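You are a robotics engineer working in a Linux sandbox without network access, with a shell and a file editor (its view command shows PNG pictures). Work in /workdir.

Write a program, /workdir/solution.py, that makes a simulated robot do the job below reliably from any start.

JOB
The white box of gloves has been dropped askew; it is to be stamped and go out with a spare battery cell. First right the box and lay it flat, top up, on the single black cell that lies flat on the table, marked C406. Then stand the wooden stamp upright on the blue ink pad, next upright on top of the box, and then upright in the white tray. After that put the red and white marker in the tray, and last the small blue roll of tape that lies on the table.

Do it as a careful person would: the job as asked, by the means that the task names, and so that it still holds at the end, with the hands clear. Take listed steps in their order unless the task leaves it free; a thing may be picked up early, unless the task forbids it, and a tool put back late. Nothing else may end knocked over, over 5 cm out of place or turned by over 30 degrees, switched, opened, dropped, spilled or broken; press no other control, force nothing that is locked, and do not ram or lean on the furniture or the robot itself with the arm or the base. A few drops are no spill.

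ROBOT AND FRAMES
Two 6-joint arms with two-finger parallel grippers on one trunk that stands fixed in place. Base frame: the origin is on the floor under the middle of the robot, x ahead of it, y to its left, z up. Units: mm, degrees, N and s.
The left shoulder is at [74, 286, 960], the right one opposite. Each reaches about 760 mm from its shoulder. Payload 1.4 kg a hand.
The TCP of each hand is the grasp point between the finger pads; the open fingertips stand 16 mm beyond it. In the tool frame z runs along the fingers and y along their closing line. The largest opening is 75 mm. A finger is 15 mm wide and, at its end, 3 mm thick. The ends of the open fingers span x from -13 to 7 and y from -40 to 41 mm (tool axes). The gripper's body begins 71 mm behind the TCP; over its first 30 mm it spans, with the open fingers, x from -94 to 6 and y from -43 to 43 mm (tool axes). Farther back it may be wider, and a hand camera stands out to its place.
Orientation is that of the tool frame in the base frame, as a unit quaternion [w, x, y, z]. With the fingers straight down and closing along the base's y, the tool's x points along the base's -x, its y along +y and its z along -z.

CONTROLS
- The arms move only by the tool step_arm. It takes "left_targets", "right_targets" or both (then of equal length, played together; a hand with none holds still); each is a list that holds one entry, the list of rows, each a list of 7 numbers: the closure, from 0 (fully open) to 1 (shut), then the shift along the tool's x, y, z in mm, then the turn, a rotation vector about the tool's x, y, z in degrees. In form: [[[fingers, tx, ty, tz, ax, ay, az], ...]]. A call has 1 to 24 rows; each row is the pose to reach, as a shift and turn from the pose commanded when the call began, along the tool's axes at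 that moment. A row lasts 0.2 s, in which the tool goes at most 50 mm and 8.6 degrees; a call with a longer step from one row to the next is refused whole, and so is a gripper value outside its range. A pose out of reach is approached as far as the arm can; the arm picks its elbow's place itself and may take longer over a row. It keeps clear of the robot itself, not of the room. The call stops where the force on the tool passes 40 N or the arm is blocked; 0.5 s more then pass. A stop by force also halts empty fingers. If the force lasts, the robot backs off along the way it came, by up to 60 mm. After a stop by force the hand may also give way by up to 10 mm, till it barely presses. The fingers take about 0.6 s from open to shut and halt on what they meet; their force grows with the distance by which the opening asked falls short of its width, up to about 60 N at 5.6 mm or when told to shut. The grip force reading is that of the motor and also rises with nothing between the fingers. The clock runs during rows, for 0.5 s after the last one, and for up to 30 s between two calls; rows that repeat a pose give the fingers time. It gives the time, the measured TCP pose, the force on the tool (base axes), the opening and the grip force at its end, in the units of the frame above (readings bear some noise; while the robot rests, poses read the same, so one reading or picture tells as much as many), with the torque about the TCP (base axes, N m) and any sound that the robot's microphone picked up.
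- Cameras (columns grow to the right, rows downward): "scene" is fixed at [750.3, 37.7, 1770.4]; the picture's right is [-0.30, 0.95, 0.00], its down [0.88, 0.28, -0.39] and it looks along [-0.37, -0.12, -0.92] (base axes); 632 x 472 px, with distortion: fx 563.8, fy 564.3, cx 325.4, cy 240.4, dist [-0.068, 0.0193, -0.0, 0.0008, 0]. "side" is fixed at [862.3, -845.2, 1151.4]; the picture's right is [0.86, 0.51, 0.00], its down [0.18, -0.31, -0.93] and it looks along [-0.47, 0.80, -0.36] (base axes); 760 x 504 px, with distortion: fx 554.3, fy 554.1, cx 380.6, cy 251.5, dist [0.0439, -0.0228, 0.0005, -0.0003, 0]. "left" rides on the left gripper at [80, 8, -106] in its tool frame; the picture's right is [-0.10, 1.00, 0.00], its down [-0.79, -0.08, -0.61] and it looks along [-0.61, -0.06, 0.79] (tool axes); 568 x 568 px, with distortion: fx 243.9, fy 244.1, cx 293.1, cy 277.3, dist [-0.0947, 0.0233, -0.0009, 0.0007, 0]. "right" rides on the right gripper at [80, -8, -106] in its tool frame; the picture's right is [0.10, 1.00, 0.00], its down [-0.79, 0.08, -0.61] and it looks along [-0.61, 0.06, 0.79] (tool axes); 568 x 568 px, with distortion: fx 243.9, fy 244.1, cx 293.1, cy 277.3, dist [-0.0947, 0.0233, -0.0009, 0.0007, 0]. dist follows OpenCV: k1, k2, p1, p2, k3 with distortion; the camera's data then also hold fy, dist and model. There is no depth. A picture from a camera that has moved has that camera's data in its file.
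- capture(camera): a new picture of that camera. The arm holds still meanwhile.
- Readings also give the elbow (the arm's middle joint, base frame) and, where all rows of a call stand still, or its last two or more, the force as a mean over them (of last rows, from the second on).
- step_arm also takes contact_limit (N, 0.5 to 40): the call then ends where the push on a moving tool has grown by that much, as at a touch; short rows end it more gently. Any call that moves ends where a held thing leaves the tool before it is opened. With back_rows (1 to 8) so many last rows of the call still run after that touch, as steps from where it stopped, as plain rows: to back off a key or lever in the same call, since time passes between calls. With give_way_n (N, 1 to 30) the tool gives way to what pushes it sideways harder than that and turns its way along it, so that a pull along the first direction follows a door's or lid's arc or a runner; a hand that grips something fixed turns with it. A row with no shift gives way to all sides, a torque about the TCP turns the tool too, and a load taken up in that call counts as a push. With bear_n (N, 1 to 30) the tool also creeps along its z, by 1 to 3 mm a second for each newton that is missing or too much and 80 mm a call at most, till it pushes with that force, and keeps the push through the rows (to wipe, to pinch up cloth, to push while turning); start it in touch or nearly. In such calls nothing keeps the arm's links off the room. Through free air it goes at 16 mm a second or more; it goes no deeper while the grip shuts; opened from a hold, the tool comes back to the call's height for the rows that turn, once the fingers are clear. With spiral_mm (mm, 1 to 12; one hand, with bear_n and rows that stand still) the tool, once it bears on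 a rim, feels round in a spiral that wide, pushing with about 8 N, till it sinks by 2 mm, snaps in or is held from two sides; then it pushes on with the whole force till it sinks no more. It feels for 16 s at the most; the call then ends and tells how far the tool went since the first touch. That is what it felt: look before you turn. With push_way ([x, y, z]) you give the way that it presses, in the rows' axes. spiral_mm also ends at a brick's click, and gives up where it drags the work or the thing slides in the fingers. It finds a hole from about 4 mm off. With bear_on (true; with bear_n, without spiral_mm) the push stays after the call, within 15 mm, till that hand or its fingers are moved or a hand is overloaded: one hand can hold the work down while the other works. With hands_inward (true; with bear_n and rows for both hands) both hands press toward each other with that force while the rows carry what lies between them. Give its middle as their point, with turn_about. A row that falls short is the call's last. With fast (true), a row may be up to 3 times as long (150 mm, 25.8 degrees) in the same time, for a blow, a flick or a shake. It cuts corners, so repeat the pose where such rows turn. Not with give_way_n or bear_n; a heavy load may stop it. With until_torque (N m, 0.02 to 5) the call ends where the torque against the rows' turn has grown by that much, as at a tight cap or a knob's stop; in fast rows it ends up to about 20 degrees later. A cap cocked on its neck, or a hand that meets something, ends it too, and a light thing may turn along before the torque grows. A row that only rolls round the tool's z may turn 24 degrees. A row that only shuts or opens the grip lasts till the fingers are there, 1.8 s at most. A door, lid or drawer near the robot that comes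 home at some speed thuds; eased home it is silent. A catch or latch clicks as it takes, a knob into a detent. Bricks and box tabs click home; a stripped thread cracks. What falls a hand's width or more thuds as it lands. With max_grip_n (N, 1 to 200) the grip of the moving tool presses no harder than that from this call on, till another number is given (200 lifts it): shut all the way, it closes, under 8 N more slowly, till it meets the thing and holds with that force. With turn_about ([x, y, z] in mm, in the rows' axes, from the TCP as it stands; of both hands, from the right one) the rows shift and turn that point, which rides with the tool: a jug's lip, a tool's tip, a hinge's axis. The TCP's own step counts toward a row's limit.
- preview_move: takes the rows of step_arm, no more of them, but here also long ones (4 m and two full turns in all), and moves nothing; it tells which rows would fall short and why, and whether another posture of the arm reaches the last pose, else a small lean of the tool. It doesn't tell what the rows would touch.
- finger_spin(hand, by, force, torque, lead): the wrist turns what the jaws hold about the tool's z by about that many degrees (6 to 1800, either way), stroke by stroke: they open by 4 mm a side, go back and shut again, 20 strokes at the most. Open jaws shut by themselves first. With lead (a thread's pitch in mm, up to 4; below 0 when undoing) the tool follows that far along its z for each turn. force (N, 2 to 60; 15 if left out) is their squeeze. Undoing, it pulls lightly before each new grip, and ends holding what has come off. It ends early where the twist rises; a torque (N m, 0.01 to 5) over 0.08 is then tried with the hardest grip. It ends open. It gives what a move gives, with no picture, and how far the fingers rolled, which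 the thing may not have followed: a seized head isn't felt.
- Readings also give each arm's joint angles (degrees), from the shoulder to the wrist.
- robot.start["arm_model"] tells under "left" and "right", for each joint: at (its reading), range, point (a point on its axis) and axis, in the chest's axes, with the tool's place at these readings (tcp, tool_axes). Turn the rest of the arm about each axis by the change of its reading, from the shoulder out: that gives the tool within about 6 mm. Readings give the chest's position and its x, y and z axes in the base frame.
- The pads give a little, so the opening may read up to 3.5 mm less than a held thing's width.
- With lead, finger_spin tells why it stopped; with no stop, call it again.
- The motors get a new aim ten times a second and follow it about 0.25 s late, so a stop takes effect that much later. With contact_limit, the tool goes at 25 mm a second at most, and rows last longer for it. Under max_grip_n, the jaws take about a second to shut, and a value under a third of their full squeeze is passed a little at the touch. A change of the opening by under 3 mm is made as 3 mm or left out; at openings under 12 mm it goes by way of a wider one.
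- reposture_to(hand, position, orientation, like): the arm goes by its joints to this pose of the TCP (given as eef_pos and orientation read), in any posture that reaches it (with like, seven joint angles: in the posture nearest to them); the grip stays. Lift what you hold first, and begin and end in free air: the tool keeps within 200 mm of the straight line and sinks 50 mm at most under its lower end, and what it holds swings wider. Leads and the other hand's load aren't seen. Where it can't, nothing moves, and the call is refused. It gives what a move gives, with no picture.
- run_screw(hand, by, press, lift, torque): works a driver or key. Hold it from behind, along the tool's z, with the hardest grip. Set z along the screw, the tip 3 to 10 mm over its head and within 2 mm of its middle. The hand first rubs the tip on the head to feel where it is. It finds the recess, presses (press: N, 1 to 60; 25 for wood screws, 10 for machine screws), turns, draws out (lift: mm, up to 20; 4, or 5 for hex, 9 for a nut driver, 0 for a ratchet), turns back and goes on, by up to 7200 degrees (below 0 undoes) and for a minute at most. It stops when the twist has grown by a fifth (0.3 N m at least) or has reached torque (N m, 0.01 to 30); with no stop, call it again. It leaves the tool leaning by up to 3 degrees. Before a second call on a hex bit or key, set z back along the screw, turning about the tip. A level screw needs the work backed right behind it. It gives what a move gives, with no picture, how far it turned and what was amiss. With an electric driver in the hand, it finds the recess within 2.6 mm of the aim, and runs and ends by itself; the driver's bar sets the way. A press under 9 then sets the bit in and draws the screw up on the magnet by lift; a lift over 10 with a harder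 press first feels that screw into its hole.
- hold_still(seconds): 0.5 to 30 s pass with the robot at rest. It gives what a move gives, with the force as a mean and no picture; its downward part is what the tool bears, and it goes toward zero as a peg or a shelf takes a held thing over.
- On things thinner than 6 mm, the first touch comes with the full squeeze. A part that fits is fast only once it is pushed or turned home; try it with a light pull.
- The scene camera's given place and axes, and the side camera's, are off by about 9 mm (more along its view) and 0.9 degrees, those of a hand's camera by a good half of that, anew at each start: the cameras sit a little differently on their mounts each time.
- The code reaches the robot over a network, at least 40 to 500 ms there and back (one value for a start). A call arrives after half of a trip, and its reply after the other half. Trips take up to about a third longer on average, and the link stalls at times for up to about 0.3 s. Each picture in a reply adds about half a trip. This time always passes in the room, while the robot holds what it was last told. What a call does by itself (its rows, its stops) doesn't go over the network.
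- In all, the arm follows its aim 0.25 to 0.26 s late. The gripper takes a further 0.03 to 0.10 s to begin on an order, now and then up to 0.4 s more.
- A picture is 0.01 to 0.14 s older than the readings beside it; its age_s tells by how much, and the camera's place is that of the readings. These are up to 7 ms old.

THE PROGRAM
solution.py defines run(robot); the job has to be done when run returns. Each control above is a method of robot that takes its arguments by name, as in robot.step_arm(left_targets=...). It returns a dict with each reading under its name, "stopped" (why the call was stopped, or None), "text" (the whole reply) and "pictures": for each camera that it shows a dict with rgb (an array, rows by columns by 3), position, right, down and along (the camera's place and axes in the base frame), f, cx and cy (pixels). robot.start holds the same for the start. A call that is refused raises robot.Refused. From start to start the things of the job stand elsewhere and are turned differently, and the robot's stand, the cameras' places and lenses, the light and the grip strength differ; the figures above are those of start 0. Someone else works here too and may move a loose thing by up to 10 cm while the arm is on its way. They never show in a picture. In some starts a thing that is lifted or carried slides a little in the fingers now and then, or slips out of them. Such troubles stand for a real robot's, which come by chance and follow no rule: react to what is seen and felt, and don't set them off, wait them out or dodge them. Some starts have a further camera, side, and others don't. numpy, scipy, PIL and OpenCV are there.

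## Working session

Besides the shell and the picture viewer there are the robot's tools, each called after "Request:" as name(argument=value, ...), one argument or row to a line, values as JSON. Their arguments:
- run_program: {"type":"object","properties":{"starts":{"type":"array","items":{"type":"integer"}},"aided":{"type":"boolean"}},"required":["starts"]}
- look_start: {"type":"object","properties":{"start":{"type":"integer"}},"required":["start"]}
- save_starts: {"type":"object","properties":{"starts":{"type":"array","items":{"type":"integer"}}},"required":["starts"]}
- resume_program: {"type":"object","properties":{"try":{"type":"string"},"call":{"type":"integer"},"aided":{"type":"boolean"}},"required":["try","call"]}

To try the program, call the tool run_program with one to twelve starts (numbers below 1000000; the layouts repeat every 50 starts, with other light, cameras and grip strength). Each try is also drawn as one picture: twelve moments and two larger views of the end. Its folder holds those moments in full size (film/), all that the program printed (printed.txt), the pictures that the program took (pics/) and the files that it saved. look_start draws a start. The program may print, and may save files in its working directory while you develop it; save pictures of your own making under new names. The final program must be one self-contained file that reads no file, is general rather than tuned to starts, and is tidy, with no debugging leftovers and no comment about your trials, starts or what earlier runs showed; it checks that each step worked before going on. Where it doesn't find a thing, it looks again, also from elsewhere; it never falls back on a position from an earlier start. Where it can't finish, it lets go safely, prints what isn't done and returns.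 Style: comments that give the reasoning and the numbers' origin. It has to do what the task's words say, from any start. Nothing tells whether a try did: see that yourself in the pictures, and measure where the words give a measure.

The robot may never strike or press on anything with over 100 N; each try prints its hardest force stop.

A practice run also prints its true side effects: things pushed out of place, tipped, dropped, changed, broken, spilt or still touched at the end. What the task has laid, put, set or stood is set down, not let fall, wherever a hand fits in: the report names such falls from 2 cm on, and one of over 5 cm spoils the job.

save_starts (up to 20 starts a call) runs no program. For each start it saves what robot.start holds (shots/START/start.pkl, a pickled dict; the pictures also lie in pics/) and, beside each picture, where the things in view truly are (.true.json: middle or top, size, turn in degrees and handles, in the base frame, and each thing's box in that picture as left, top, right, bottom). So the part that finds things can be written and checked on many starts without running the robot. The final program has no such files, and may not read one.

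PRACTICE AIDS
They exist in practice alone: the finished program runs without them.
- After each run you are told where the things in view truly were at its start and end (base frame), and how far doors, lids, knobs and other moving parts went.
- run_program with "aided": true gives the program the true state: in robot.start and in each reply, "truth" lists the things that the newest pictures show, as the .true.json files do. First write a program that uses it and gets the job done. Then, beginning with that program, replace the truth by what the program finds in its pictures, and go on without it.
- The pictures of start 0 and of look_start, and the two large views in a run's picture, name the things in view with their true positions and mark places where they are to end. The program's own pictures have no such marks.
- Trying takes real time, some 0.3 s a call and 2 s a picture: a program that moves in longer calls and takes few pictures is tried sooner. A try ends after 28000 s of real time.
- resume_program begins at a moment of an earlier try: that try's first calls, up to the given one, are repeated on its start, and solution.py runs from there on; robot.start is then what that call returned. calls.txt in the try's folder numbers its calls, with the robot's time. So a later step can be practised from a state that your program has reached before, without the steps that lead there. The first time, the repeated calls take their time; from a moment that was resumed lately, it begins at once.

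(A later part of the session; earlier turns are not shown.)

```bash
cd /workdir && ls && cat mk.sh && cat src/p1_geo.py
```

```text
body.py
cal.py
chk.py
core.py
crops.py
dev.py
e1.py
e2.py
e3.py
e4.py
e5.py
e6.py
e7.py
fing.pkl
fing.py
fit0.pkl
fit0.py
fit1.py
fit2.py
fit3.py
fr.py
gap.py
harness.py
kin.py
lib0.py
mk.sh
mont.py
mv.py
o1.txt
o2.txt
ob.py
pics
prof.py
rep.py
runs
shape_obs.pkl
shots
show.py
show2.py
solution.py
src
src_v1
src_v2
src_v3
st1.py
st2.py
st3.py
start0
summ.py
sweep.pkl
sweep.py
t1.py
t10.py
t11.py
t12.py
t13.py
t14.py
t15.py
t16.py
t17.py
t18.py
t19.py
t2.py
t20.py
t21.py
t22.py
t23.py
t24.py
t25.py
t26.py
t27.py
t28.py
t29.py
t3.py
t30.py
t31.py
t32.py
t33.py
t34.py
t4.py
t5.py
t6.py
t7.py
t8.py
t9.py
top.py
tr.py
unwarp.py
v
vis0.py
zoom.py
#!/bin/bash
cd /workdir; cat src/p*.py > core.py
if [ "$1" = final ]; then cp core.py solution.py; else (cat core.py; echo "_FAULTS=\"${1:-dict()}\""; cat harness.py) > solution.py; fi
python -c "import ast;ast.parse(open('solution.py').read())"; awk 'length>120{print FILENAME": "FNR" too long"}' src/p*.py
"""Lays the box of gloves on the cell, stamps it, and clears the stamp, marker and tape into the tray.

The things are known by shape and colour, and their outlines are fitted to the pictures.
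One Kalman filter holds their poses together with the errors of the cameras and of the arms'
readings, so every picture also teaches where the fingers truly are.  Grasps, set-downs and
ways are chosen by trying many of them against a model of the hand and of the table's things.

Units are mm and degrees.  A pose is a 4 x 4 matrix; most functions take whole arrays of them.
"""
import itertools

import cv2
import numpy as np
from scipy.spatial import ConvexHull
from scipy.spatial.transform import Rotation

X, Y, Z = np.eye(3)


# ---------------------------------------------------------------- poses

def shift(p):
    p = np.asarray(p, float)
    T = np.zeros(p.shape[:-1] + (4, 4)) + np.eye(4)
    T[..., :3, 3] = p
    return T


def turn(axis, degrees=1.):
    """The turn by the rotation vector axis * degrees (Rodrigues' formula)."""
    v = np.radians(np.asarray(axis, float) * np.asarray(degrees, float)[..., None])
    a = np.linalg.norm(v, axis=-1)[..., None, None] / np.pi
    K = np.cross(np.eye(3), v[..., None, :])
    T = shift(0 * v)
    T[..., :3, :3] += np.sinc(a) * K + np.sinc(a / 2) ** 2 / 2 * (K @ K)
    return T


def inverse(T):
    out = shift(-(T[..., None, :3, 3] @ T[..., :3, :3])[..., 0, :])
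    out[..., :3, :3] = np.swapaxes(T[..., :3, :3], -1, -2)
    return out


def carry(T, points):
    """Points given in the frame T, in T's parent frame."""
    return points @ np.swapaxes(T[..., :3, :3], -1, -2) + T[..., None, :3, 3]


def nudge(T, step):
    """T shifted by step[:3] and turned about its own origin by step[3:], both in the parent's axes."""
    step = np.asarray(step, float)
    out = turn(step[..., 3:]) @ T
    out[..., :3, 3] = T[..., :3, 3] + step[..., :3]
    return out


def between(A, B):
    """The step for which nudge(A, step) is B."""
    return np.r_[B[:3, 3] - A[:3, 3], Rotation.from_matrix(B[:3, :3] @ A[:3, :3].T).as_rotvec(degrees=True)]


def length(v):
    return np.linalg.norm(v, axis=-1)


def unit(v):
    return v / np.maximum(length(v), 1e-9)[..., None]


def grid(*axes):
    """Every combination of the axes' values, one in a row."""
    return np.array(list(itertools.product(*axes)), float)


def heading(T):
    return np.degrees(np.arctan2(T[..., 1, 0], T[..., 0, 0]))


def lean(T):
    """The angle between the frame's z and the vertical."""
    return np.degrees(np.arccos(np.clip(T[..., 2, 2], -1, 1)))


# ---------------------------------------------------------------- the arms

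# The links and joint ranges are those of robot.start["arm_model"]; the left arm mirrors the right.
SIDE = {'right': 1, 'left': -1}
UPPER_ARM, FOREARM, WRIST_LINK = 264., np.hypot(245, 60), 74.
ELBOW_OFFSET = np.degrees(np.arctan2(60, 245))
TCP_FROM_WRIST = np.array([44., 0, 166.3])
JOINT_MIN = np.array([-148., -88, 2, -88, 2, -118])
JOINT_MAX = np.array([173., 118, 175, 88, 178, 118])
# How the joints' readings trail their aims: degrees for friction, and for each millimetre of the box's lever.
FRICTION = np.array([.25, .8, .25, .3, .3, .35])
SOFTNESS = np.array([0, .0031, .0032, .024, .021, .025])
AHEAD = turn(Y, 90)     # fingers pointing ahead, closing along y, camera below


def arm_base(side):
    return np.array([60., -300. * side, 960.])


def forward(side, q):
    """The tool's pose at joint angles q, and the shoulder, elbow and two wrist points."""
    q = np.moveaxis(np.asarray(q, float), -1, 0)
    swivel = turn(Z, side * q[0])
    points = [arm_base(side) + 20 * swivel[..., :3, 0]]
    for link, angle in ((UPPER_ARM, q[1]), (FOREARM, q[1] + q[2] - ELBOW_OFFSET), (WRIST_LINK, q[1] + q[2] + q[3])):
        angle = np.radians(angle)[..., None]
        points.append(points[-1] + link * (swivel[..., :3, 0] * np.sin(angle) + Z * np.cos(angle)))
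    wrist = swivel @ turn(Y, q[1] + q[2] + q[3] - 90) @ turn(Z, side * (90 - q[4])) @ turn(X, side * q[5])
    return shift(points[-1]) @ wrist @ AHEAD @ shift(TCP_FROM_WRIST), points


def joints_for(side, T):
    """The joint angles for the tool pose T; a pose too far away comes out with the elbow straight."""
    wrist = T[..., :3, 3] - T[..., :3, :3] @ TCP_FROM_WRIST - arm_base(side)
    swivel = np.degrees(np.arctan2(wrist[..., 1], wrist[..., 0]))
    M = turn(Z, -swivel) @ T @ AHEAD.T
    pitch = np.arctan2(-M[..., 2, 0], M[..., 0, 0])
    out = length(wrist[..., :2]) - 20 - WRIST_LINK * np.cos(pitch)
    up = wrist[..., 2] + WRIST_LINK * np.sin(pitch)
    bend = np.arccos(np.clip((out ** 2 + up ** 2 - UPPER_ARM ** 2 - FOREARM ** 2) / (2 * UPPER_ARM * FOREARM), -1, 1))
    shoulder = np.degrees(np.arctan2(out, up) - np.arctan2(FOREARM * np.sin(bend), UPPER_ARM + FOREARM * np.cos(bend)))
    elbow = np.degrees(bend) + ELBOW_OFFSET
    yaw = np.degrees(np.arcsin(np.clip(M[..., 1, 0], -1, 1)))
    roll = np.degrees(np.arctan2(-M[..., 1, 2], M[..., 1, 1]))
    return np.stack([side * swivel, shoulder, elbow, np.degrees(pitch) + 90 - shoulder - elbow,
                     90 - side * yaw, side * roll], -1)


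def joint_room(q):
    """Degrees to the nearest joint limit.  The last 14 degrees of elbow bend give only 4 mm of
    reach, so they don't count, and the rest counts half."""
    return np.minimum(np.minimum(q - JOINT_MIN, JOINT_MAX - q).min(-1), (q[..., 2] - ELBOW_OFFSET - 14) / 2)


def raised(side, q, height):
    """The joint angles for the tool that much higher, and drawn in as far as it takes to keep the elbow bent."""
    inward = -np.arange(0, 200, 5)[:, None] * turn(Z, side * q[0])[:3, 0]
    higher = joints_for(side, shift(height * Z + inward) @ forward(side, q)[0])
    return np.clip(higher[np.argmax(higher[:, 2] > min(q[2], 40) - 1)], JOINT_MIN + 3, JOINT_MAX - 3)


def bending(side, q, hold):
    """The degrees by which the box's weight pulls the joints down; `hold` is the tool's pose in its frame."""
    boxes = forward(side, q[..., None, :] + np.eye(7, 6, -1))[0] @ inverse(hold)[..., None, :, :]
    heights = (boxes @ [0, 0, 33, 1])[..., 2]
    return SOFTNESS * np.degrees(heights[..., :1] - heights[..., 1:])


def tool_pose(hand, reply):
    """The TCP's pose as a reply reads it."""
    T = shift(reply[hand + '_eef_pos'])
    T[:3, :3] = Rotation.from_quat(np.roll(reply[hand + '_orientation'], -1)).as_matrix()
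    return T


# A finger is a pointed plate with a straight edge at x = 8.  Rows: z, the x of its slanting edge,
# its thickness; measured in the hand cameras' pictures.
FINGER = np.array([[16.5, 5, .5], [13.8, -1, 1.2], [10.3, -7.5, 2.5], [-.4, -17.5, 4.3], [-13, -24.7, 6.5],
                   [-32, -37.5, 14.5], [-41, -50, 18.5], [-52, -80, 23.3], [-58, -94, 23.5], [-70, -94, 24]])


def _finger_points():
    """Points on a finger's edges and across its back, so close that no corner passes between them."""
    along = np.r_[0, np.cumsum(length(np.diff(FINGER[:, :2], axis=0)))]
    points = []
    for z, edge, thick in np.array([np.interp(np.linspace(0, along[-1], 21), along, c) for c in FINGER.T]).T:
        points += [(edge, 0, z), (8, 0, z)] + [(x, thick, z) for x in np.linspace(edge, 8, int((8 - edge) / 22) + 2)]
    return np.array(points)


FINGER_POINTS = _finger_points()


def arm_balls(side, q):
    """Balls (centres, radii) that cover the gripper's body, its motor and camera, the wrist and the arm."""
    T, (shoulder, elbow, wrist, last) = forward(side, q)
    body = np.vstack([np.c_[grid((-80, -56, -32, -8), (-29, 0, 29), [-86]), np.full(12, 17)],
                      [(-44, 0, z, 32) for z in (-112, -135, -158, -180)], [(-82, y, -107, 20) for y in (-8, 8)],
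                      [(x, -8 * side, -118, 9) for x in (0, 16, 32, 48, 64)], [(88, -8 * side, -116, 19)]])
    across = turn(Z, side * np.asarray(q)[..., 0])[..., :3, 1]
    motor = np.cross(unit(last - wrist), across)      # the wrist's yaw motor stands out this way
    arm = [last + 62 * motor, (last + wrist) / 2 + 20 * motor, wrist]
    arm += [a + (b - a) * k for a, b in ((wrist, elbow), (elbow, shoulder)) for k in np.arange(1, 7) / 6]
    return np.concatenate([carry(T, body[:, :3]), np.stack(arm, -2)], -2), np.r_[body[:, 3], np.full(len(arm), 39)]


# ---------------------------------------------------------------- shapes

# What sets an outline's inside off from its outside.  MAYBE is added to it where the outline may be missing.
WOOD, RED, BLUE, LIGHT, DARK, ANY, WHITE, NO_WOOD, MAYBE = range(9)


def cuboid(xs, ys, zs):
    return grid(xs, ys, zs)


def lathe(profile, sides=16):
    """Corner points of a round body about z; the profile lists (z, radius)."""
    a = np.arange(sides) * 2 * np.pi / sides
    return np.vstack([np.c_[r * np.cos(a), r * np.sin(a), np.full(sides, z)] for z, r in profile])


class Solid:
    """A convex body: its corners and the planes that bound it."""

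    def __init__(self, corners):
        self.corners = np.asarray(corners, float)
        self.planes = np.unique(ConvexHull(self.corners).equations.round(4), axis=0)

    def entry(self, eye, points):
        """At which fraction of the way from the eye to each point the ray enters (inf: it misses)."""
        height = self.planes[:, :3] @ eye + self.planes[:, 3]
        sink = (eye - points) @ self.planes[:, :3].T
        t = height / np.where(abs(sink) < 1e-9, 1e-9, sink)
        enter, leave = np.where(sink > -1e-9, t, 0).max(1), np.where(sink > -1e-9, np.inf, t).min(1)
        return np.where(enter < leave, enter, np.inf)


def outline(corners, tone, face=None):
    """Samples, at most 5 mm apart, along the edges of a convex body.

    A sample shows when exactly one of the two planes beside it faces the camera, that is on the
    silhouette.  With a face (given by its normal) only that face's edges are taken, and they show
    whenever it does.  Columns: point, direction, both planes, length, tone.
    """
    corners = np.asarray(corners, float)
    hull = ConvexHull(corners)
    rows = []
    for i, k in np.ndindex(hull.neighbors.shape):
        j = hull.neighbors[i, k]
        one, other = hull.equations[i], hull.equations[j]
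        if one[:3] @ other[:3] > .9999 or (j < i if face is None else one[:3] @ face < .99):
            continue
        a, b = corners[np.delete(hull.simplices[i], k)]
        n = int(np.ceil(length(b - a) / 5))
        rows += [np.r_[a + (b - a) * (m + .5) / n, unit(np.cross(one[:3], other[:3])), one,
                       other if face is None else [0, 0, 0, -1], length(b - a) / n, tone] for m in range(n)]
    return np.array(rows)


class Shape:
    """A kind of thing: solids to keep clear of, and outlines to look for.  Its origin is the middle of its foot.

    period: the turn about the vertical after which it looks the same.
    plain: all of one colour, so that no edge shows where it overlaps itself.
    pitch: how closely a search has to try it; thin lines need a fine one.
    falls: the turns into the other ways in which it can lie or lean.
    twins: the steps to other poses in which much of it looks the same.
    """

    def __init__(self, solids, outlines, period=180, plain=False, pitch=12, falls=(), twins=()):
        self.solids = [Solid(s) for s in solids]
        self.corners = np.vstack(solids)
        self.edges = np.vstack(outlines)
        self.period, self.plain, self.pitch = period, plain, pitch
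        self.rests, self.twins = [np.eye(4)], [np.eye(4), *twins]
        for T in falls:
            low, high = (limit(carry(T, self.corners), 0) for limit in (np.min, np.max))
            self.rests.append(shift(-np.r_[(low + high)[:2] / 2, low[2]]) @ T)


def _shapes():
    """The sizes are the things' own, taken from close pictures."""
    box = cuboid((-107, 107), (-61, 61), (0, 66))
    label = cuboid((-95.5, 95.5), (-61, 61), (13, 52.6))      # printed on one of its long sides
    cell = cuboid((-91, 91), (-58, 58), (0, 45))       # its terminals stand 6 mm out of one long side
    tray = cuboid((-100, 100), (-75, 75), (0, 40))
    walls = [cuboid((-100, 100), (s * 70, s * 75), (0, 40)) for s in (-1, 1)]
    walls += [cuboid((s * 95, s * 100), (-75, 75), (0, 40)) for s in (-1, 1)]
    # The pad's origin is under the ink; its open lid lies flat on the +y side.
    ink, case, lid = (cuboid((-51, 51), (-32, 32), (0, 14.5)), cuboid((-54, 54), (-35.5, 36), (0, 16)),
                      cuboid((-54, 54), (36, 108), (0, 9)))
    foot = cuboid((-30.4, 30.4), (-14.2, 14.2), (6, 16))     # the wood less its rounded edges; the rubber is under it
    wood, sticker = outline(foot, WOOD), cuboid((-25.2, 25.2), (-16, 16), (5.6, 15))      # on one of its long sides
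    wood[(wood[:, 2] < 7) & (abs(wood[:, 0]) < 25), 15] += MAYBE
    neck = lathe([(16, 8.4), (37, 6.8)], 12)
    knob = lathe([(37, 6.8), (55, 13.8), (60.5, 15.4), (69, 14.4), (74.5, 9), (78, 1.5)], 18)
    cap, barrel, plug = (carry(shift(8.8 * Z) @ turn(Y, 90), lathe([(a, r), (b, r)], 14))
                         for a, b, r in ((20, 66.8, 8.6), (-60.2, 18.7, 8.6), (-68.1, -60.2, 8.3)))
    tape, core = lathe([(0, 31), (19, 31)], 24), lathe([(0, 20.5), (19, 20.5)], 24)
    # The console is found by its red stop button and the end of the panel around it; the rest is seldom in view.
    button, panel = lathe([(69, 16), (75, 17), (78, 15)]), outline(cuboid((-51, 90), (-29, 319), (0, 42)), LIGHT, Z)
    console = [cuboid((-54, 93), (-33, 323), (0, 42)), cuboid((-18, 70), (-47, -33), (0, 6)),
               lathe([(42, 21), (79, 21)], 8), cuboid((-20, 25), (35, 300), (42, 72))]
    return {
        'box': Shape([box], [outline(box, WHITE, Z), outline(box, ANY)]
                     + [outline(label, MAYBE + DARK, face) for face in (Y, -Y)]),
        'pad': Shape([case, lid], [outline(ink, BLUE, Z), outline(np.vstack([case, lid]), DARK)], 360),
        'stamp': Shape([foot, neck, knob], [outline(neck, WOOD), outline(knob, WOOD), wood]
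                       + [outline(sticker, MAYBE + NO_WOOD, face) for face in (Y, -Y)], plain=True,
                       falls=[turn(X, 90), turn(Y, 106)]),
        'marker': Shape([cap, barrel, plug], [outline(cap, RED), outline(barrel, LIGHT), outline(plug, RED)], 360,
                        falls=[turn(Y, 20), turn(Y, -20)],        # with one end on the tray's rim
                        twins=[shift(-41.5 * X) @ turn(Z, 180)]),       # end for end, about the barrel's middle
        'tape': Shape([tape], [outline(tape, BLUE), outline(core, LIGHT, Z)], 1, falls=[turn(Y, 40), turn(Y, 90)]),
        'console': Shape(console, [outline(button, RED), panel[panel[:, 1] < 60]], 1),
        'cell': Shape([cell * [1, 1.09, 1]], [outline(cell, DARK), outline(cell, MAYBE + DARK, Z)]),
        'tray': Shape(walls, [outline(tray, LIGHT, Z), outline(tray * [.965, .952, 1], MAYBE + DARK, Z)], pitch=5),
    }


def _finger_shape(sign):
    """A finger, with its origin on its inner face level with the TCP; in parts, as its back is hollow."""
    parts = [np.array([(x, sign * y, z) for z, edge, thick in rows for x, y in ((8, 0), (8, thick), (edge, 0))])
             for rows in (FINGER[:5], FINGER[4:6], FINGER[5:8], FINGER[7:])]
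    edges = np.vstack([outline(part, DARK) for part in parts[:2]])
    return Shape(parts, [edges[abs(edges[:, 5]) > .4]], plain=True)     # only the edges that run along it


TABLE_Z = 720.
SHAPES = _shapes()
THINGS = list(SHAPES)
FINGERS = [(hand, sign) for hand in SIDE for sign in (-1, 1)]
PALM = Solid(cuboid((-94, 9), (-45, 45), (-101, -59)))      # the gripper's body with the fingers' slides
SHAPES.update({finger: _finger_shape(finger[1]) for finger in FINGERS})
# The console is bolted to the table, so the table's near right corner and the cell fixture with its hoses
# have their places in its frame.
TABLE_CORNER = np.array([-305, -850])
FIXTURE = [Solid(cuboid((190, 600), (-1100, -530), (0, 85))), Solid(cuboid((240, 600), (-1100, -440), (0, 330))),
           Solid(cuboid((285, 600), (-440, -340), (0, 330)))]
# What a thing may come to rest on besides the table: half the length and width of the surface, and its height.
RESTS_ON = {'box': {'tray': (100, 75, 40), 'cell': (91, 58, 45)},
            'stamp': {'tray': (100, 75, 3), 'pad': (55, 36, 14), 'cell': (91, 58, 45), 'box': (107, 61, 66)},
            'marker': {'tray': (100, 75, 3)}, 'tape': {'tray': (100, 75, 3)}}
SMALL = ['stamp', 'marker', 'tape']


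def rest_height(name, goal):
    return 0 if goal == 'free spot' else RESTS_ON[name][goal][2]
```

```bash
cd /workdir && cat src/p2_see.py
```

```text
# ---------------------------------------------------------------- pictures

def camera_pose(picture):
    T = shift(picture['position'])
    u, _, v = np.linalg.svd(np.array([picture['right'], picture['down'], picture['along']], float).T)
    T[:3, :3] = u @ v
    return T


class Picture:
    """A camera's picture as maps of how wooden, red, blue, light and dark each spot is."""

    def __init__(self, camera, data):
        self.camera = camera
        self.given = camera_pose(data)
        self.focal = np.array([data['f'], data.get('fy', data['f'])])
        self.centre = np.array([data['cx'], data['cy']])
        self.lens = np.asarray(data.get('dist', np.zeros(5)), float)
        self.size = np.array(data['rgb'].shape[1::-1])
        # Logarithms turn light and colour cast into offsets.  Most of any view is grey, so the
        # median colour is the cast.  The 10 added keeps the grain of dark spots down.
        r, g, b = np.moveaxis(np.log(cv2.GaussianBlur(data['rgb'].astype('f4'), (0, 0), .7) + 10), 2, 0)
        warm, cold, light = r - g - np.median(r - g), b - g - np.median(b - g), (r + g + b) / 3
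        colours = [np.minimum(-cold, 3 * warm + .2), warm + cold - .1, np.minimum(cold - warm, 4 * cold + .1)]
        white = np.exp(2 * (light - np.percentile(light, 99.5)))       # stresses the brightest things
        colours = np.maximum(colours, 0)
        self.maps = {0: np.stack([*colours, light, -light, light, white, -colours[WOOD]])}

    def project(self, points):
        """Pixels of points given in the camera's frame."""
        xy = points[..., :2] / np.maximum(points[..., 2:], 1)
        rr = np.minimum((xy ** 2).sum(-1, keepdims=True), 6)
        k1, k2, p1, p2, k3 = self.lens
        xy = xy * (1 + rr * (k1 + rr * (k2 + rr * k3)) + 2 * (xy @ [p2, p1])[..., None]) + rr * [p2, p1]
        return xy * self.focal + self.centre

    def shows(self, pixels, border=4):
        return ((pixels > border) & (pixels < self.size - 1 - border)).all(-1)

    def contrast(self, pixels, normals, tone, reach):
        """0 to 1: how clearly the tone is stronger at `reach` pixels inside an outline than outside."""
        blur = int(reach / 2)
        if blur not in self.maps:
            self.maps[blur] = np.stack([cv2.GaussianBlur(m, (0, 0), blur) for m in self.maps[0]])
        inside, outside = (np.clip(pixels + s * reach * normals + .5, 0, self.size - 1).astype(int) for s in (-1, 1))
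        maps, tone = self.maps[blur], tone % MAYBE
        step = maps[tone, inside[..., 1], inside[..., 0]] - maps[tone, outside[..., 1], outside[..., 0]]
        return np.tanh(np.where(tone == ANY, abs(step) / 2, np.maximum(step, 0)) / .35)

    def nearest_edges(self, pixels, normals, tone, reach):
        """For each outline sample, the pixels along its normal to the best edge within reach, and that edge's
        clearness from 0 (there is none) to 1."""
        along = np.arange(-reach - 1.5, reach + 1.6, .5)
        u, v = np.moveaxis(pixels[:, None] + along[:, None] * normals[:, None], 2, 0).astype('f4')
        profile = np.zeros(u.shape)
        for t in np.unique(tone):
            profile[tone == t] = cv2.remap(self.maps[0][t % MAYBE], u[tone == t], v[tone == t], cv2.INTER_CUBIC,
                                           borderMode=cv2.BORDER_REPLICATE)
        drop = profile[:, :-4] - profile[:, 4:]
        drop = np.where((tone == ANY)[:, None], abs(drop), drop)
        before, here, after, along = drop[:, :-2], drop[:, 1:-1], drop[:, 2:], along[3:-3]
        # 0.06 is about three times the grain of the noisiest camera.
        merit = np.where((here > .06) & (here >= before) & (here >= after),
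                         np.minimum(here, .4) * np.exp(-.5 * (along / reach) ** 2), 0)
        best = np.arange(len(merit)), merit.argmax(1)
        fine = (before - after)[best] / np.minimum((before + after - 2 * here)[best], -1e-6) / 4
        return np.where(merit[best] > 0, along[best[1]] + fine, 0), (merit[best] > 0) * np.minimum(here[best] / .15, 1)


class Outline:
    """Outline samples of a shape as a camera would see them, for one pose or many (in the camera's frame)."""

    def __init__(self, picture, edges, T):
        eye = inverse(T)[..., :, 3]
        self.points, self.tone = edges[:, :3], edges[:, 15].astype(int)
        seen = carry(T, self.points)
        self.pixels = picture.project(seen)
        tangent = picture.project(carry(T, self.points + edges[:, 3:6])) - self.pixels
        # Which of the two planes faces the camera tells on which side of the edge the outside is.
        self.sense = 1. * (eye @ edges[:, 6:10].T > 0) - (eye @ edges[:, 10:14].T > 0)
        stretch = length(tangent) + 1e-9
        self.normals = tangent[..., ::-1] * [-1, 1] * (self.sense / stretch)[..., None]
        self.span = abs(self.sense) * edges[:, 14] * stretch      # pixels of edge that a sample stands for
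        self.framed = picture.shows(self.pixels) & (seen[..., 2] > 40)


# ---------------------------------------------------------------- what is where

# Standard deviations, as steps for nudge() where they have six entries.
FIXED_CAMERA_ERROR = [7, 7, 14, .9, .9, .9]       # the brief: 9 mm, more along the view, and 0.9 degrees
MOUNT_ERROR = [3.5, 3.5, 7, .4, .4, .4]              # a good half of that for the hands' cameras
JOINT_ERROR = [.7, .7, .7, 3, 3, 3]               # the wrist's joints make most of the hand's 2 to 6 degrees
BASE_ERROR = [5, 5, 5]
POSTURE_ERROR = np.array([2.5, 2.5, 2.5, .6, .6, .6])   # what these leave over; it is new after 30 degrees of travel
LOADED_ERROR = np.array([4, 4, 6, 2, 2, 1])        # the same with the box's weight bending the arm
LYING = [12, 12, .5, .3, .3, 8]                   # a thing that rests on something level
BOLTED = [12, 12, .5, .3, .3, 1.5]                # the console is square with the table, which the robot faces
LOOSE = [12, 12, 10, 6, 6, 8]                     # a thing that may lean
JUST_SET_DOWN = [4, 4, 1, .5, .5, 3]              # opening fingers may push it a little
GRIPPED = [1.5, 1, 1.5, 2, 2, 1.5]                # in the tool's frame, just after the fingers have shut
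SLID = np.array([6, 1.5, 6, 2, 8, 2])             # a thing can slide and pivot between the pads
CREEP = [.4, .4, 0, 0, 0, .2]                     # allowed from picture to picture, so that no fit is final
FOUND, SURE = .58, .75                            # shares of an outline on its edges; clutter gives up to 0.5
WORK_AREA = ((230, 800), (-520, 560))             # x and y of the table as far as the arms reach


def scattered(shape, poses, scores, distance):
    """The best 20 poses in their order, without those whose middle is within this distance of a better one's."""
    middles, kept = carry(poses, shape.corners.mean(0)[None])[:, 0], []
    for k in np.argsort(-scores)[:600]:
        if len(kept) < 20 and (length(middles[kept] - middles[k]) > distance).all():
            kept.append(k)
    return poses[kept]


class World:
    """A Kalman filter over the things' poses and the errors of cameras and arms.

    self.x holds all corrections and self.P their covariance.  Methods that take x accept a stack
    of them, which gives the derivatives in one call.
    """

    def __init__(self, start):
        errors = {name: LYING for name in THINGS}
        errors['scene'] = FIXED_CAMERA_ERROR
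        for hand in SIDE:
            errors.update({(hand, 'mount'): MOUNT_ERROR, (hand, 'joints'): JOINT_ERROR,
                           (hand, 'base'): BASE_ERROR, (hand, 'posture'): POSTURE_ERROR})
        ends = np.cumsum([len(e) for e in errors.values()])
        self.slot = {key: slice(end - len(errors[key]), end) for key, end in zip(errors, ends)}
        self.P = np.diag(np.concatenate(list(errors.values())) ** 2.)
        self.x = np.zeros(len(self.P))
        self.anchor = {}    # thing -> the pose that its correction applies to; in the tool's frame while it is held
        self.holder = {}    # thing -> hand
        self.trust = dict.fromkeys(THINGS, 0.)      # how well the last pictures bore a thing's pose out, as a support
        self.troubles = []  # (hand, tool pose) of the grasps and set-downs that went wrong
        self.free_spot = None       # the pose of the place on the table that is chosen for putting a thing aside
        self.mount = {hand: inverse(tool_pose(hand, start)) @ camera_pose(start['pictures'][hand]) for hand in SIDE}
        self.q = {hand: joints_for(SIDE[hand], tool_pose(hand, start)) for hand in SIDE}
        self.opening = {hand: start[hand + '_grip_width'] for hand in SIDE}
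        self.random = np.random.default_rng(0)

    # -- the state

    def read(self, reply):
        for hand in SIDE:
            self.arm_at(hand, tool_pose(hand, reply))
            self.opening[hand] = reply[hand + '_grip_width']

    def arm_at(self, hand, T):
        q = joints_for(SIDE[hand], T)
        error = LOADED_ERROR if self.holder.get('box') == hand else POSTURE_ERROR
        self.fade((hand, 'posture'), error, np.exp(-length(q - self.q[hand]) / 30))
        self.q[hand] = q

    def fade(self, key, error, keep=0.):
        """Forgets a correction, all but the share `keep`."""
        s = self.slot[key]
        self.x[s] *= keep
        self.P[s] *= keep
        self.P[:, s] *= keep
        self.P[s, s] += np.diag(np.square(error) * (1 - keep ** 2))

    def loosen(self, key, error):
        self.P[self.slot[key], self.slot[key]] += np.diag(np.square(error))

    def put(self, name, T, error=None, holder=None):
        """Takes the thing to be at T, give or take the error, and to be in that hand or in none."""
        self.holder[name] = holder
        self.anchor[name] = inverse(self.tool(holder)) @ T if holder else T
        self.fade(name, error or (BOLTED if name == 'console' else LYING if lean(T) < 3 else LOOSE))

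    def part(self, key, x):
        return (self.x if x is None else x)[..., self.slot[key]]

    def tool(self, hand, x=None):
        """Where the tool truly is."""
        T = forward(SIDE[hand], self.q[hand] + self.part((hand, 'joints'), x))[0]
        return nudge(shift(self.part((hand, 'base'), x)) @ T, self.part((hand, 'posture'), x))

    def reading_for(self, hand, T, here=False):
        """The joint readings that bring the tool truly to T; `here` if T is close to where it is now."""
        if here:
            T = nudge(T, -self.part((hand, 'posture'), None))
        return joints_for(SIDE[hand], shift(-self.part((hand, 'base'), None)) @ T) - self.part((hand, 'joints'), None)

    def pose(self, name, x=None):
        if name == 'free spot':
            return self.free_spot
        if name in FINGERS:
            hand, sign = name
            return self.tool(hand, x) @ shift(sign * self.opening[hand] / 2 * Y)
        if self.holder[name]:
            return self.tool(self.holder[name], x) @ nudge(np.eye(4), self.part(name, x)) @ self.anchor[name]
        return nudge(self.anchor[name], self.part(name, x))

    def camera(self, picture, x=None):
        hand = picture.camera
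        if hand in SIDE:
            return self.tool(hand, x) @ self.mount[hand] @ nudge(np.eye(4), self.part((hand, 'mount'), x))
        return picture.given @ nudge(np.eye(4), self.part(picture.camera, x))

    def lying(self):
        return [name for name in self.anchor if not self.holder[name]]

    def balls(self, hand):
        centres, radii = arm_balls(SIDE[hand], self.q[hand] + self.part((hand, 'joints'), None))
        return centres + self.part((hand, 'base'), None), radii

    # -- fitting outlines

    def unhidden(self, name, eye, points, tone):
        """Which of the points just outside a thing's outline the eye sees past the robot and the things."""
        free = np.ones(len(points), bool)
        for other in list(self.anchor) + FINGERS:
            local = carry(inverse(self.pose(other)), np.vstack([eye, points]))
            for solid in SHAPES[other].solids if other != name or SHAPES[name].plain else ():
                entry = solid.entry(local[0], local[1:])
                if other == name:
                    free &= np.isinf(entry) | (tone == MAYBE + NO_WOOD)
                else:
                    free &= (1 - entry) * length(points - eye) < 4
        rays = unit(points - eye)
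        for hand in SIDE:
            local = carry(inverse(self.tool(hand)), np.vstack([eye, points]))
            free &= PALM.entry(local[0], local[1:]) > 1
            centres, radii = self.balls(hand)
            depth = rays @ (centres - eye).T
            miss = length(centres - eye) ** 2 - depth ** 2
            free &= ~((miss < radii ** 2) & (depth > 2 * radii) & (depth < length(points - eye)[:, None])).any(1)
        return free

    def visible_edges(self, picture, name):
        camera, T, shape = self.camera(picture), self.pose(name), SHAPES[name]
        view = Outline(picture, shape.edges, inverse(camera) @ T)
        keep = np.flatnonzero((view.span > 0) & view.framed)
        points, eye = carry(T, view.points[keep]), camera[:3, 3]
        # An edge needs a free view of a few pixels beside it.
        outward = unit(np.cross(points - eye, shape.edges[keep, 3:6] @ T[:3, :3].T)) * view.sense[keep, None]
        pixel = outward * length(points - eye)[:, None] / picture.focal[0]
        free = [self.unhidden(name, eye, points + gap * pixel, view.tone[keep]) for gap in (.4, 2.5)]
        return shape.edges[keep[np.all(free, 0)]]

    def linearise(self, picture, edges):
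        """Pixels, normals, tones and spans of the samples, and their pixels' derivatives by the state."""
        trials = self.x + np.vstack([0 * self.x, .01 * np.eye(len(self.x))])
        into_camera = inverse(self.camera(picture, trials))
        columns = []
        for name, rows in edges.items():
            T = into_camera @ self.pose(name, trials)
            view = Outline(picture, rows, T[0])
            pixels = picture.project(carry(T, view.points))
            columns.append((view.pixels, view.normals, view.tone, view.span,
                            np.moveaxis(pixels[1:] - pixels[0], 0, 2) / .01))
        return [np.concatenate(c) for c in zip(*columns)]

    def coarse_fit(self, picture, edges):
        """Brings the outlines within a few pixels of their edges: a cross-entropy search over the
        eight directions in which the state's uncertainty moves them most."""
        pixels, normals, tone, span, J = self.linearise(picture, edges)
        some = self.random.choice(len(span), 250, p=np.sqrt(span) / np.sqrt(span).sum())
        pixels, normals, tone, J = pixels[some], normals[some], tone[some], J[some]
        root = np.linalg.cholesky(self.P)
        ways = root @ np.linalg.svd((J @ root).reshape(-1, len(root)), full_matrices=False)[2][:8].T
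        mean, spread = np.zeros(8), 1.4 ** 2 * np.eye(8)
        for _ in range(12):
            trials = self.random.multivariate_normal(mean, spread, 700)
            moved = np.moveaxis(J @ ways @ trials.T, 2, 0)
            scatter = np.median(length(moved - moved.mean(0)))
            if scatter < 1.2:
                break
            score = picture.contrast(pixels + moved, normals, tone, np.clip(scatter / 2, 2, 8)).mean(1)
            best = trials[np.argsort(.002 * (trials ** 2).sum(1) - score)[:30]]
            mean, spread = best.mean(0), .8 * np.cov(best.T) + .15 * spread
        self.x = self.x + ways @ mean

    def fit(self, picture, names, start=None):
        """Updates the state from the outlines of these things, beginning at `start` or with a coarse search.

        For each thing of which enough is in view it gives the support, that is the share of the
        outline which lies on an edge of the right tone, and the outline's length in pixels.
        """
        prior = self.x
        self.x = prior if start is None else start
        for reach in (None, 5, 3, 2, 2) if start is None else (3, 2, 2):
            if reach != 2:
                edges = {name: self.visible_edges(picture, name) for name in names}
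                edges = {name: rows for name, rows in edges.items() if len(rows) > 7}
            if not edges:
                self.x = prior
                return {}, {}
            if reach is None:
                self.coarse_fit(picture, edges)
                continue
            pixels, normals, tone, span, J = self.linearise(picture, edges)
            J = np.einsum('nk,nkp->np', normals, J)
            offset, clear = picture.nearest_edges(pixels, normals, tone, reach)
            origin = self.x
            for _ in range(4):
                # Neighbouring samples err alike: 30 pixels of edge count as one measurement, good to 0.7 pixels.
                miss = offset - J @ (self.x - origin)
                weight = clear * span / 30 / .7 ** 2 / (1 + (miss / (reach / 3)) ** 2)
                gain = np.eye(len(prior)) + self.P @ J.T @ (weight[:, None] * J)
                self.x = prior + np.linalg.solve(gain, self.P @ J.T @ (weight * (offset + J @ (origin - prior))))
        P = np.linalg.solve(gain, self.P)
        self.P = (P + P.T) / 2
        owner = np.repeat(np.arange(len(edges)), [len(rows) for rows in edges.values()])
        hit = span * clear * (abs(miss) < 1.5)
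        spans, hits = np.bincount(owner, np.where(tone >= MAYBE, hit, span)), np.bincount(owner, hit)
        kept = [(name, k) for k, name in enumerate(edges) if spans[k] > 40]
        return {name: hits[k] / spans[k] for name, k in kept}, {name: spans[k] for name, k in kept}

    # -- searching

    def floor_under(self, name, places):
        """The height on which a thing would rest at these places (x, y)."""
        z = np.full(len(places), TABLE_Z)
        for other, (a, b, top) in RESTS_ON.get(name, {}).items():
            if other in self.lying():
                T = self.pose(other)
                z = np.maximum(z, (abs((places - T[:2, 3]) @ T[:2, :2]) < (a, b)).all(1) * (T[2, 3] + top))
        return z

    def mask_for(self, picture, name):
        """The pixels that belong to the robot and to other things, except those that this one may rest on."""
        into_camera = inverse(self.camera(picture))
        others = [key for key in list(self.anchor) + FINGERS if key != name and key not in RESTS_ON.get(name, ())]
        bodies = [carry(self.pose(key), solid.corners) for key in others for solid in SHAPES[key].solids]
        ball = lathe([(-.9, .5), (0, 1.05), (.9, .5)], 8)
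        bodies += [centre + radius * ball for hand in SIDE for centre, radius in zip(*self.balls(hand))]
        masked = np.zeros(picture.size[::-1], 'u1')
        for corners in bodies:
            seen = carry(into_camera, corners)
            if seen[:, 2].min() > 20:
                cv2.fillConvexPoly(masked, cv2.convexHull(picture.project(seen).round().astype('i4')), 1)
        return cv2.dilate(masked, np.ones((7, 7), 'u1')) > 0

    def likeness(self, picture, edges, poses, reach, masked):
        """0 to 1 for each pose: how well the outline would fit the picture there."""
        into_camera, scores = inverse(self.camera(picture)), []
        for batch in np.array_split(poses, len(poses) // 300 + 1):
            view = Outline(picture, edges, into_camera @ batch)
            u, v = np.moveaxis(np.clip(view.pixels, 0, picture.size - 1).astype(int), 2, 0)
            open_span = view.span * view.framed * ~masked[v, u]
            seen = (open_span * picture.contrast(view.pixels, view.normals, view.tone, reach)).sum(1)
            # A part that can't be seen counts a third as much as one that is missing.
            scores.append(seen / ((2 * open_span.sum(1) + view.span.sum(1)) / 3 + 1e-6))
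        return np.concatenate(scores)

    def search(self, picture, name, near, radius, rest):
        """Up to three poses that fit, the best first; anywhere on the table or within the radius of a place.
        `rest` is the way in which the thing is taken to lie."""
        shape, into_camera, masked = SHAPES[name], inverse(self.camera(picture)), self.mask_for(picture, name)
        places = grid(*(np.arange(low, high, shape.pitch) for low, high in WORK_AREA))
        if near is not None:
            places = places[length(places - near[:2]) < radius]
        if name != 'console' and 'console' in self.anchor:
            places = places[(places > self.pose('console')[:2, 3] + TABLE_CORNER).all(1)]
        places = np.c_[places, self.floor_under(name, places)]
        middles = carry(into_camera, places + [0, 0, shape.edges[0, 2]])
        pixels = picture.project(middles)
        keep = picture.shows(pixels, -20) & (middles[:, 2] > 60)
        if not keep.any():
            return []
        scale = picture.focal[0] / np.median(middles[keep, 2])      # pixels for a millimetre
        tone = int(shape.edges[0, 15])
        if tone in (WOOD, RED, BLUE):
            # Only places with the thing's own colour close by are worth trying.
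            away = cv2.distanceTransform(((picture.maps[0][tone] < .2) | masked).astype('u1'), cv2.DIST_L2, 3)
            u, v = np.clip(pixels, 0, picture.size - 1).astype(int).T
            keep &= away[v, u] * middles[:, 2] / picture.focal[0] < (35 if name in ('marker', 'stamp') else 25)
        if not keep.any():
            return []
        size = length(shape.edges[:, :2]).max()
        step = np.degrees(1.9 * shape.pitch / max(size, 45))
        period = 360 if lean(rest) else shape.period
        poses = (shift(places[keep])[:, None] @ turn(Z, np.arange(0, period, step)) @ rest).reshape(-1, 4, 4)
        scores = self.likeness(picture, shape.edges[::len(shape.edges) // 50], poses,
                               np.clip(.7 * shape.pitch * scale, 1.5, 9), masked)
        # The best few are refined by ever smaller random steps.
        poses = scattered(shape, poses, scores, 1.5 * shape.pitch)
        for step in shape.pitch * np.array([.5, .35, .25, .15, .1]):
            spread = [step, step, 0, 0, 0, np.degrees(step / size) * (period > 1)]
            trials = nudge(poses[:, None], self.random.normal(size=(len(poses), 30, 6)) * spread)
            trials[:, 0] = poses
            scores = self.likeness(picture, shape.edges[::3], trials.reshape(-1, 4, 4), np.clip(step * scale, 1.5, 9),
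                                   masked).reshape(len(poses), -1)
            poses, scores = trials[np.arange(len(poses)), scores.argmax(1)], scores.max(1)
        # Clutter scores about 0.2; so does the tray, as long as the box hides most of it.
        good = scores > (.15 if name == 'tray' else .28)
        return scattered(shape, poses[good], scores[good], 30)[:3]

    # -- taking in a picture

    def saved(self):
        return self.x.copy(), self.P.copy(), dict(self.anchor), dict(self.holder)

    def restore(self, state):
        self.x, self.P, self.anchor, self.holder = state[0].copy(), state[1].copy(), dict(state[2]), dict(state[3])

    def best_fit(self, picture, names, least):
        """Fits several times if need be, as the coarse search can go astray, and gives the supports.
        The update is dropped unless the best support reaches `least`."""
        before = self.saved()
        best = -1, before, {}
        for attempt in range(6):
            support, spans = self.fit(picture, names)
            mean = np.average(list(support.values()), weights=np.sqrt(list(spans.values()))) if support else 0
            if mean > best[0]:
                best = mean, self.saved(), support
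            self.restore(before)
            if best[0] > .75 - .04 * attempt or not support:
                break
        if max(best[2].values(), default=0) < least:
            return {}
        self.restore(best[1])
        return best[2]

    def try_out(self, picture, name, T):
        """The pose and the support that a thing gets if it is fitted from T on, or from a twin of T."""
        before, fits = self.saved(), []
        for twin in SHAPES[name].twins:
            self.put(name, T @ twin)
            support = self.fit(picture, [name], self.x)[0].get(name, 0)
            # A short piece of outline fits anywhere.
            fits.append((self.pose(name), support if self.clearness(picture, name) > .3 else 0))
            self.restore(before)
        return max(fits, key=lambda fit: fit[1])

    def find(self, picture, name, old, everywhere):
        """A pose for the thing that fits clearly better than its old support, or None."""
        near, radius = (None, 0) if everywhere else (self.pose(name)[:3, 3], 50 if old > FOUND else 130)
        rests = SHAPES[name].rests
        if name == 'box' and 'tray' not in self.anchor:
            rests = [shift(40 * Z)]       # it was dropped onto the tray, which it mostly hides
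        if name == 'tray' and everywhere:       # its thin outline would fit too many other edges
            if 'box' not in self.anchor:
                return None
            near, radius = (self.pose('tray')[:3, 3], 130) if name in self.anchor else (self.pose('box')[:3, 3], 70)
        best, needed = None, max(FOUND, old + .2)
        for rest in rests:
            for T in self.search(picture, name, near, radius, rest) if needed < .9 else ():
                T, support = self.try_out(picture, name, T)
                # A later find is less likely, and a fallen thing has more freedom to fit, so they must fit better.
                if support > needed + .1 * (best is not None or lean(rest) > 0):
                    best, needed = T, support
        return best

    def clearness(self, picture, name):
        """The share of a thing's outline that is in view; a plain thing always hides a third of it itself."""
        T, shape = inverse(self.camera(picture)) @ self.pose(name), SHAPES[name]
        seen, whole = (Outline(picture, rows, T).span for rows in (self.visible_edges(picture, name), shape.edges))
        return seen.sum() / max(whole.sum(), 1) * (1.5 if shape.plain else 1)

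    def exposed(self, picture, name):
        """Whether the view is so good that a bad fit means that the thing is not there.  A hand's camera
        sees far things too small and flat for that."""
        far = length((self.camera(picture) - self.pose(name))[:3, 3]) > (700 if name in ('box', 'cell') else 420)
        return name != 'console' and not (far and picture.camera in SIDE) and self.clearness(picture, name) > .55

    def follow(self, picture, name):
        """Fits a thing in a hand and gives its support.  It is taken to have slid only if that fits clearly better."""
        before, best = self.saved(), (-1, None)
        for share in (.05, 1, 2.5):
            self.restore(before)
            self.loosen(name, share * SLID)
            support = self.best_fit(picture, [name], .4).get(name, 0)
            if support > best[0] + .15:
                best = support, self.saved()
            if best[0] > SURE:
                break
        self.restore(best[1])
        return best[0]

    def observe(self, picture, seek=()):
        """Updates everything from one picture, and gives the support of each thing in view.

        A thing that doesn't fit is searched for around its old place, since someone may have moved
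        it; the things in `seek` are searched for on the whole table.
        """
        hand = picture.camera
        if hand in SIDE:
            # The picture's own pose is newer than the last reading: the arm may have been settling.
            self.arm_at(hand, picture.given @ inverse(self.mount[hand]))
            self.best_fit(picture, [(hand, -1), (hand, 1)], .5)
        for name in self.lying():
            self.loosen(name, CREEP)
        before = self.saved()
        support = self.best_fit(picture, self.lying(), .65)
        exposed = [name for name in support if self.exposed(picture, name)]
        moved = {}
        # Where nothing fits a hand's picture, it is not known where its camera is.
        for name in THINGS if support or hand not in SIDE else ():
            old = max(support.get(name, 0), 0 if name in exposed else self.trust[name])
            if not self.holder.get(name) and old < SURE and (name in seek or name in exposed):
                T = self.find(picture, name, old, name in seek)
                if T is not None:
                    moved[name] = T
                    self.put(name, T)
        misfits = [name for name, share in support.items() if share < .4 and name not in moved]
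        if moved or misfits:
            # The wrong outlines may have pulled at the rest, so the picture is taken in anew without them.
            fitted = self.x
            self.restore(before)
            for name, T in moved.items():
                self.put(name, T)
            support.update(self.fit(picture, [name for name in self.lying() if name not in misfits], fitted)[0])
        for name, share in support.items():
            # A glimpse of an outline changes the trust in its place less than a full view.
            if name in moved:
                self.trust[name] = share
            elif name in exposed or share > self.trust[name]:
                self.trust[name] += min(self.clearness(picture, name), .8) * (share - self.trust[name])
        for name in self.anchor:
            if self.holder[name]:
                support[name] = self.follow(picture, name)
        return support
```

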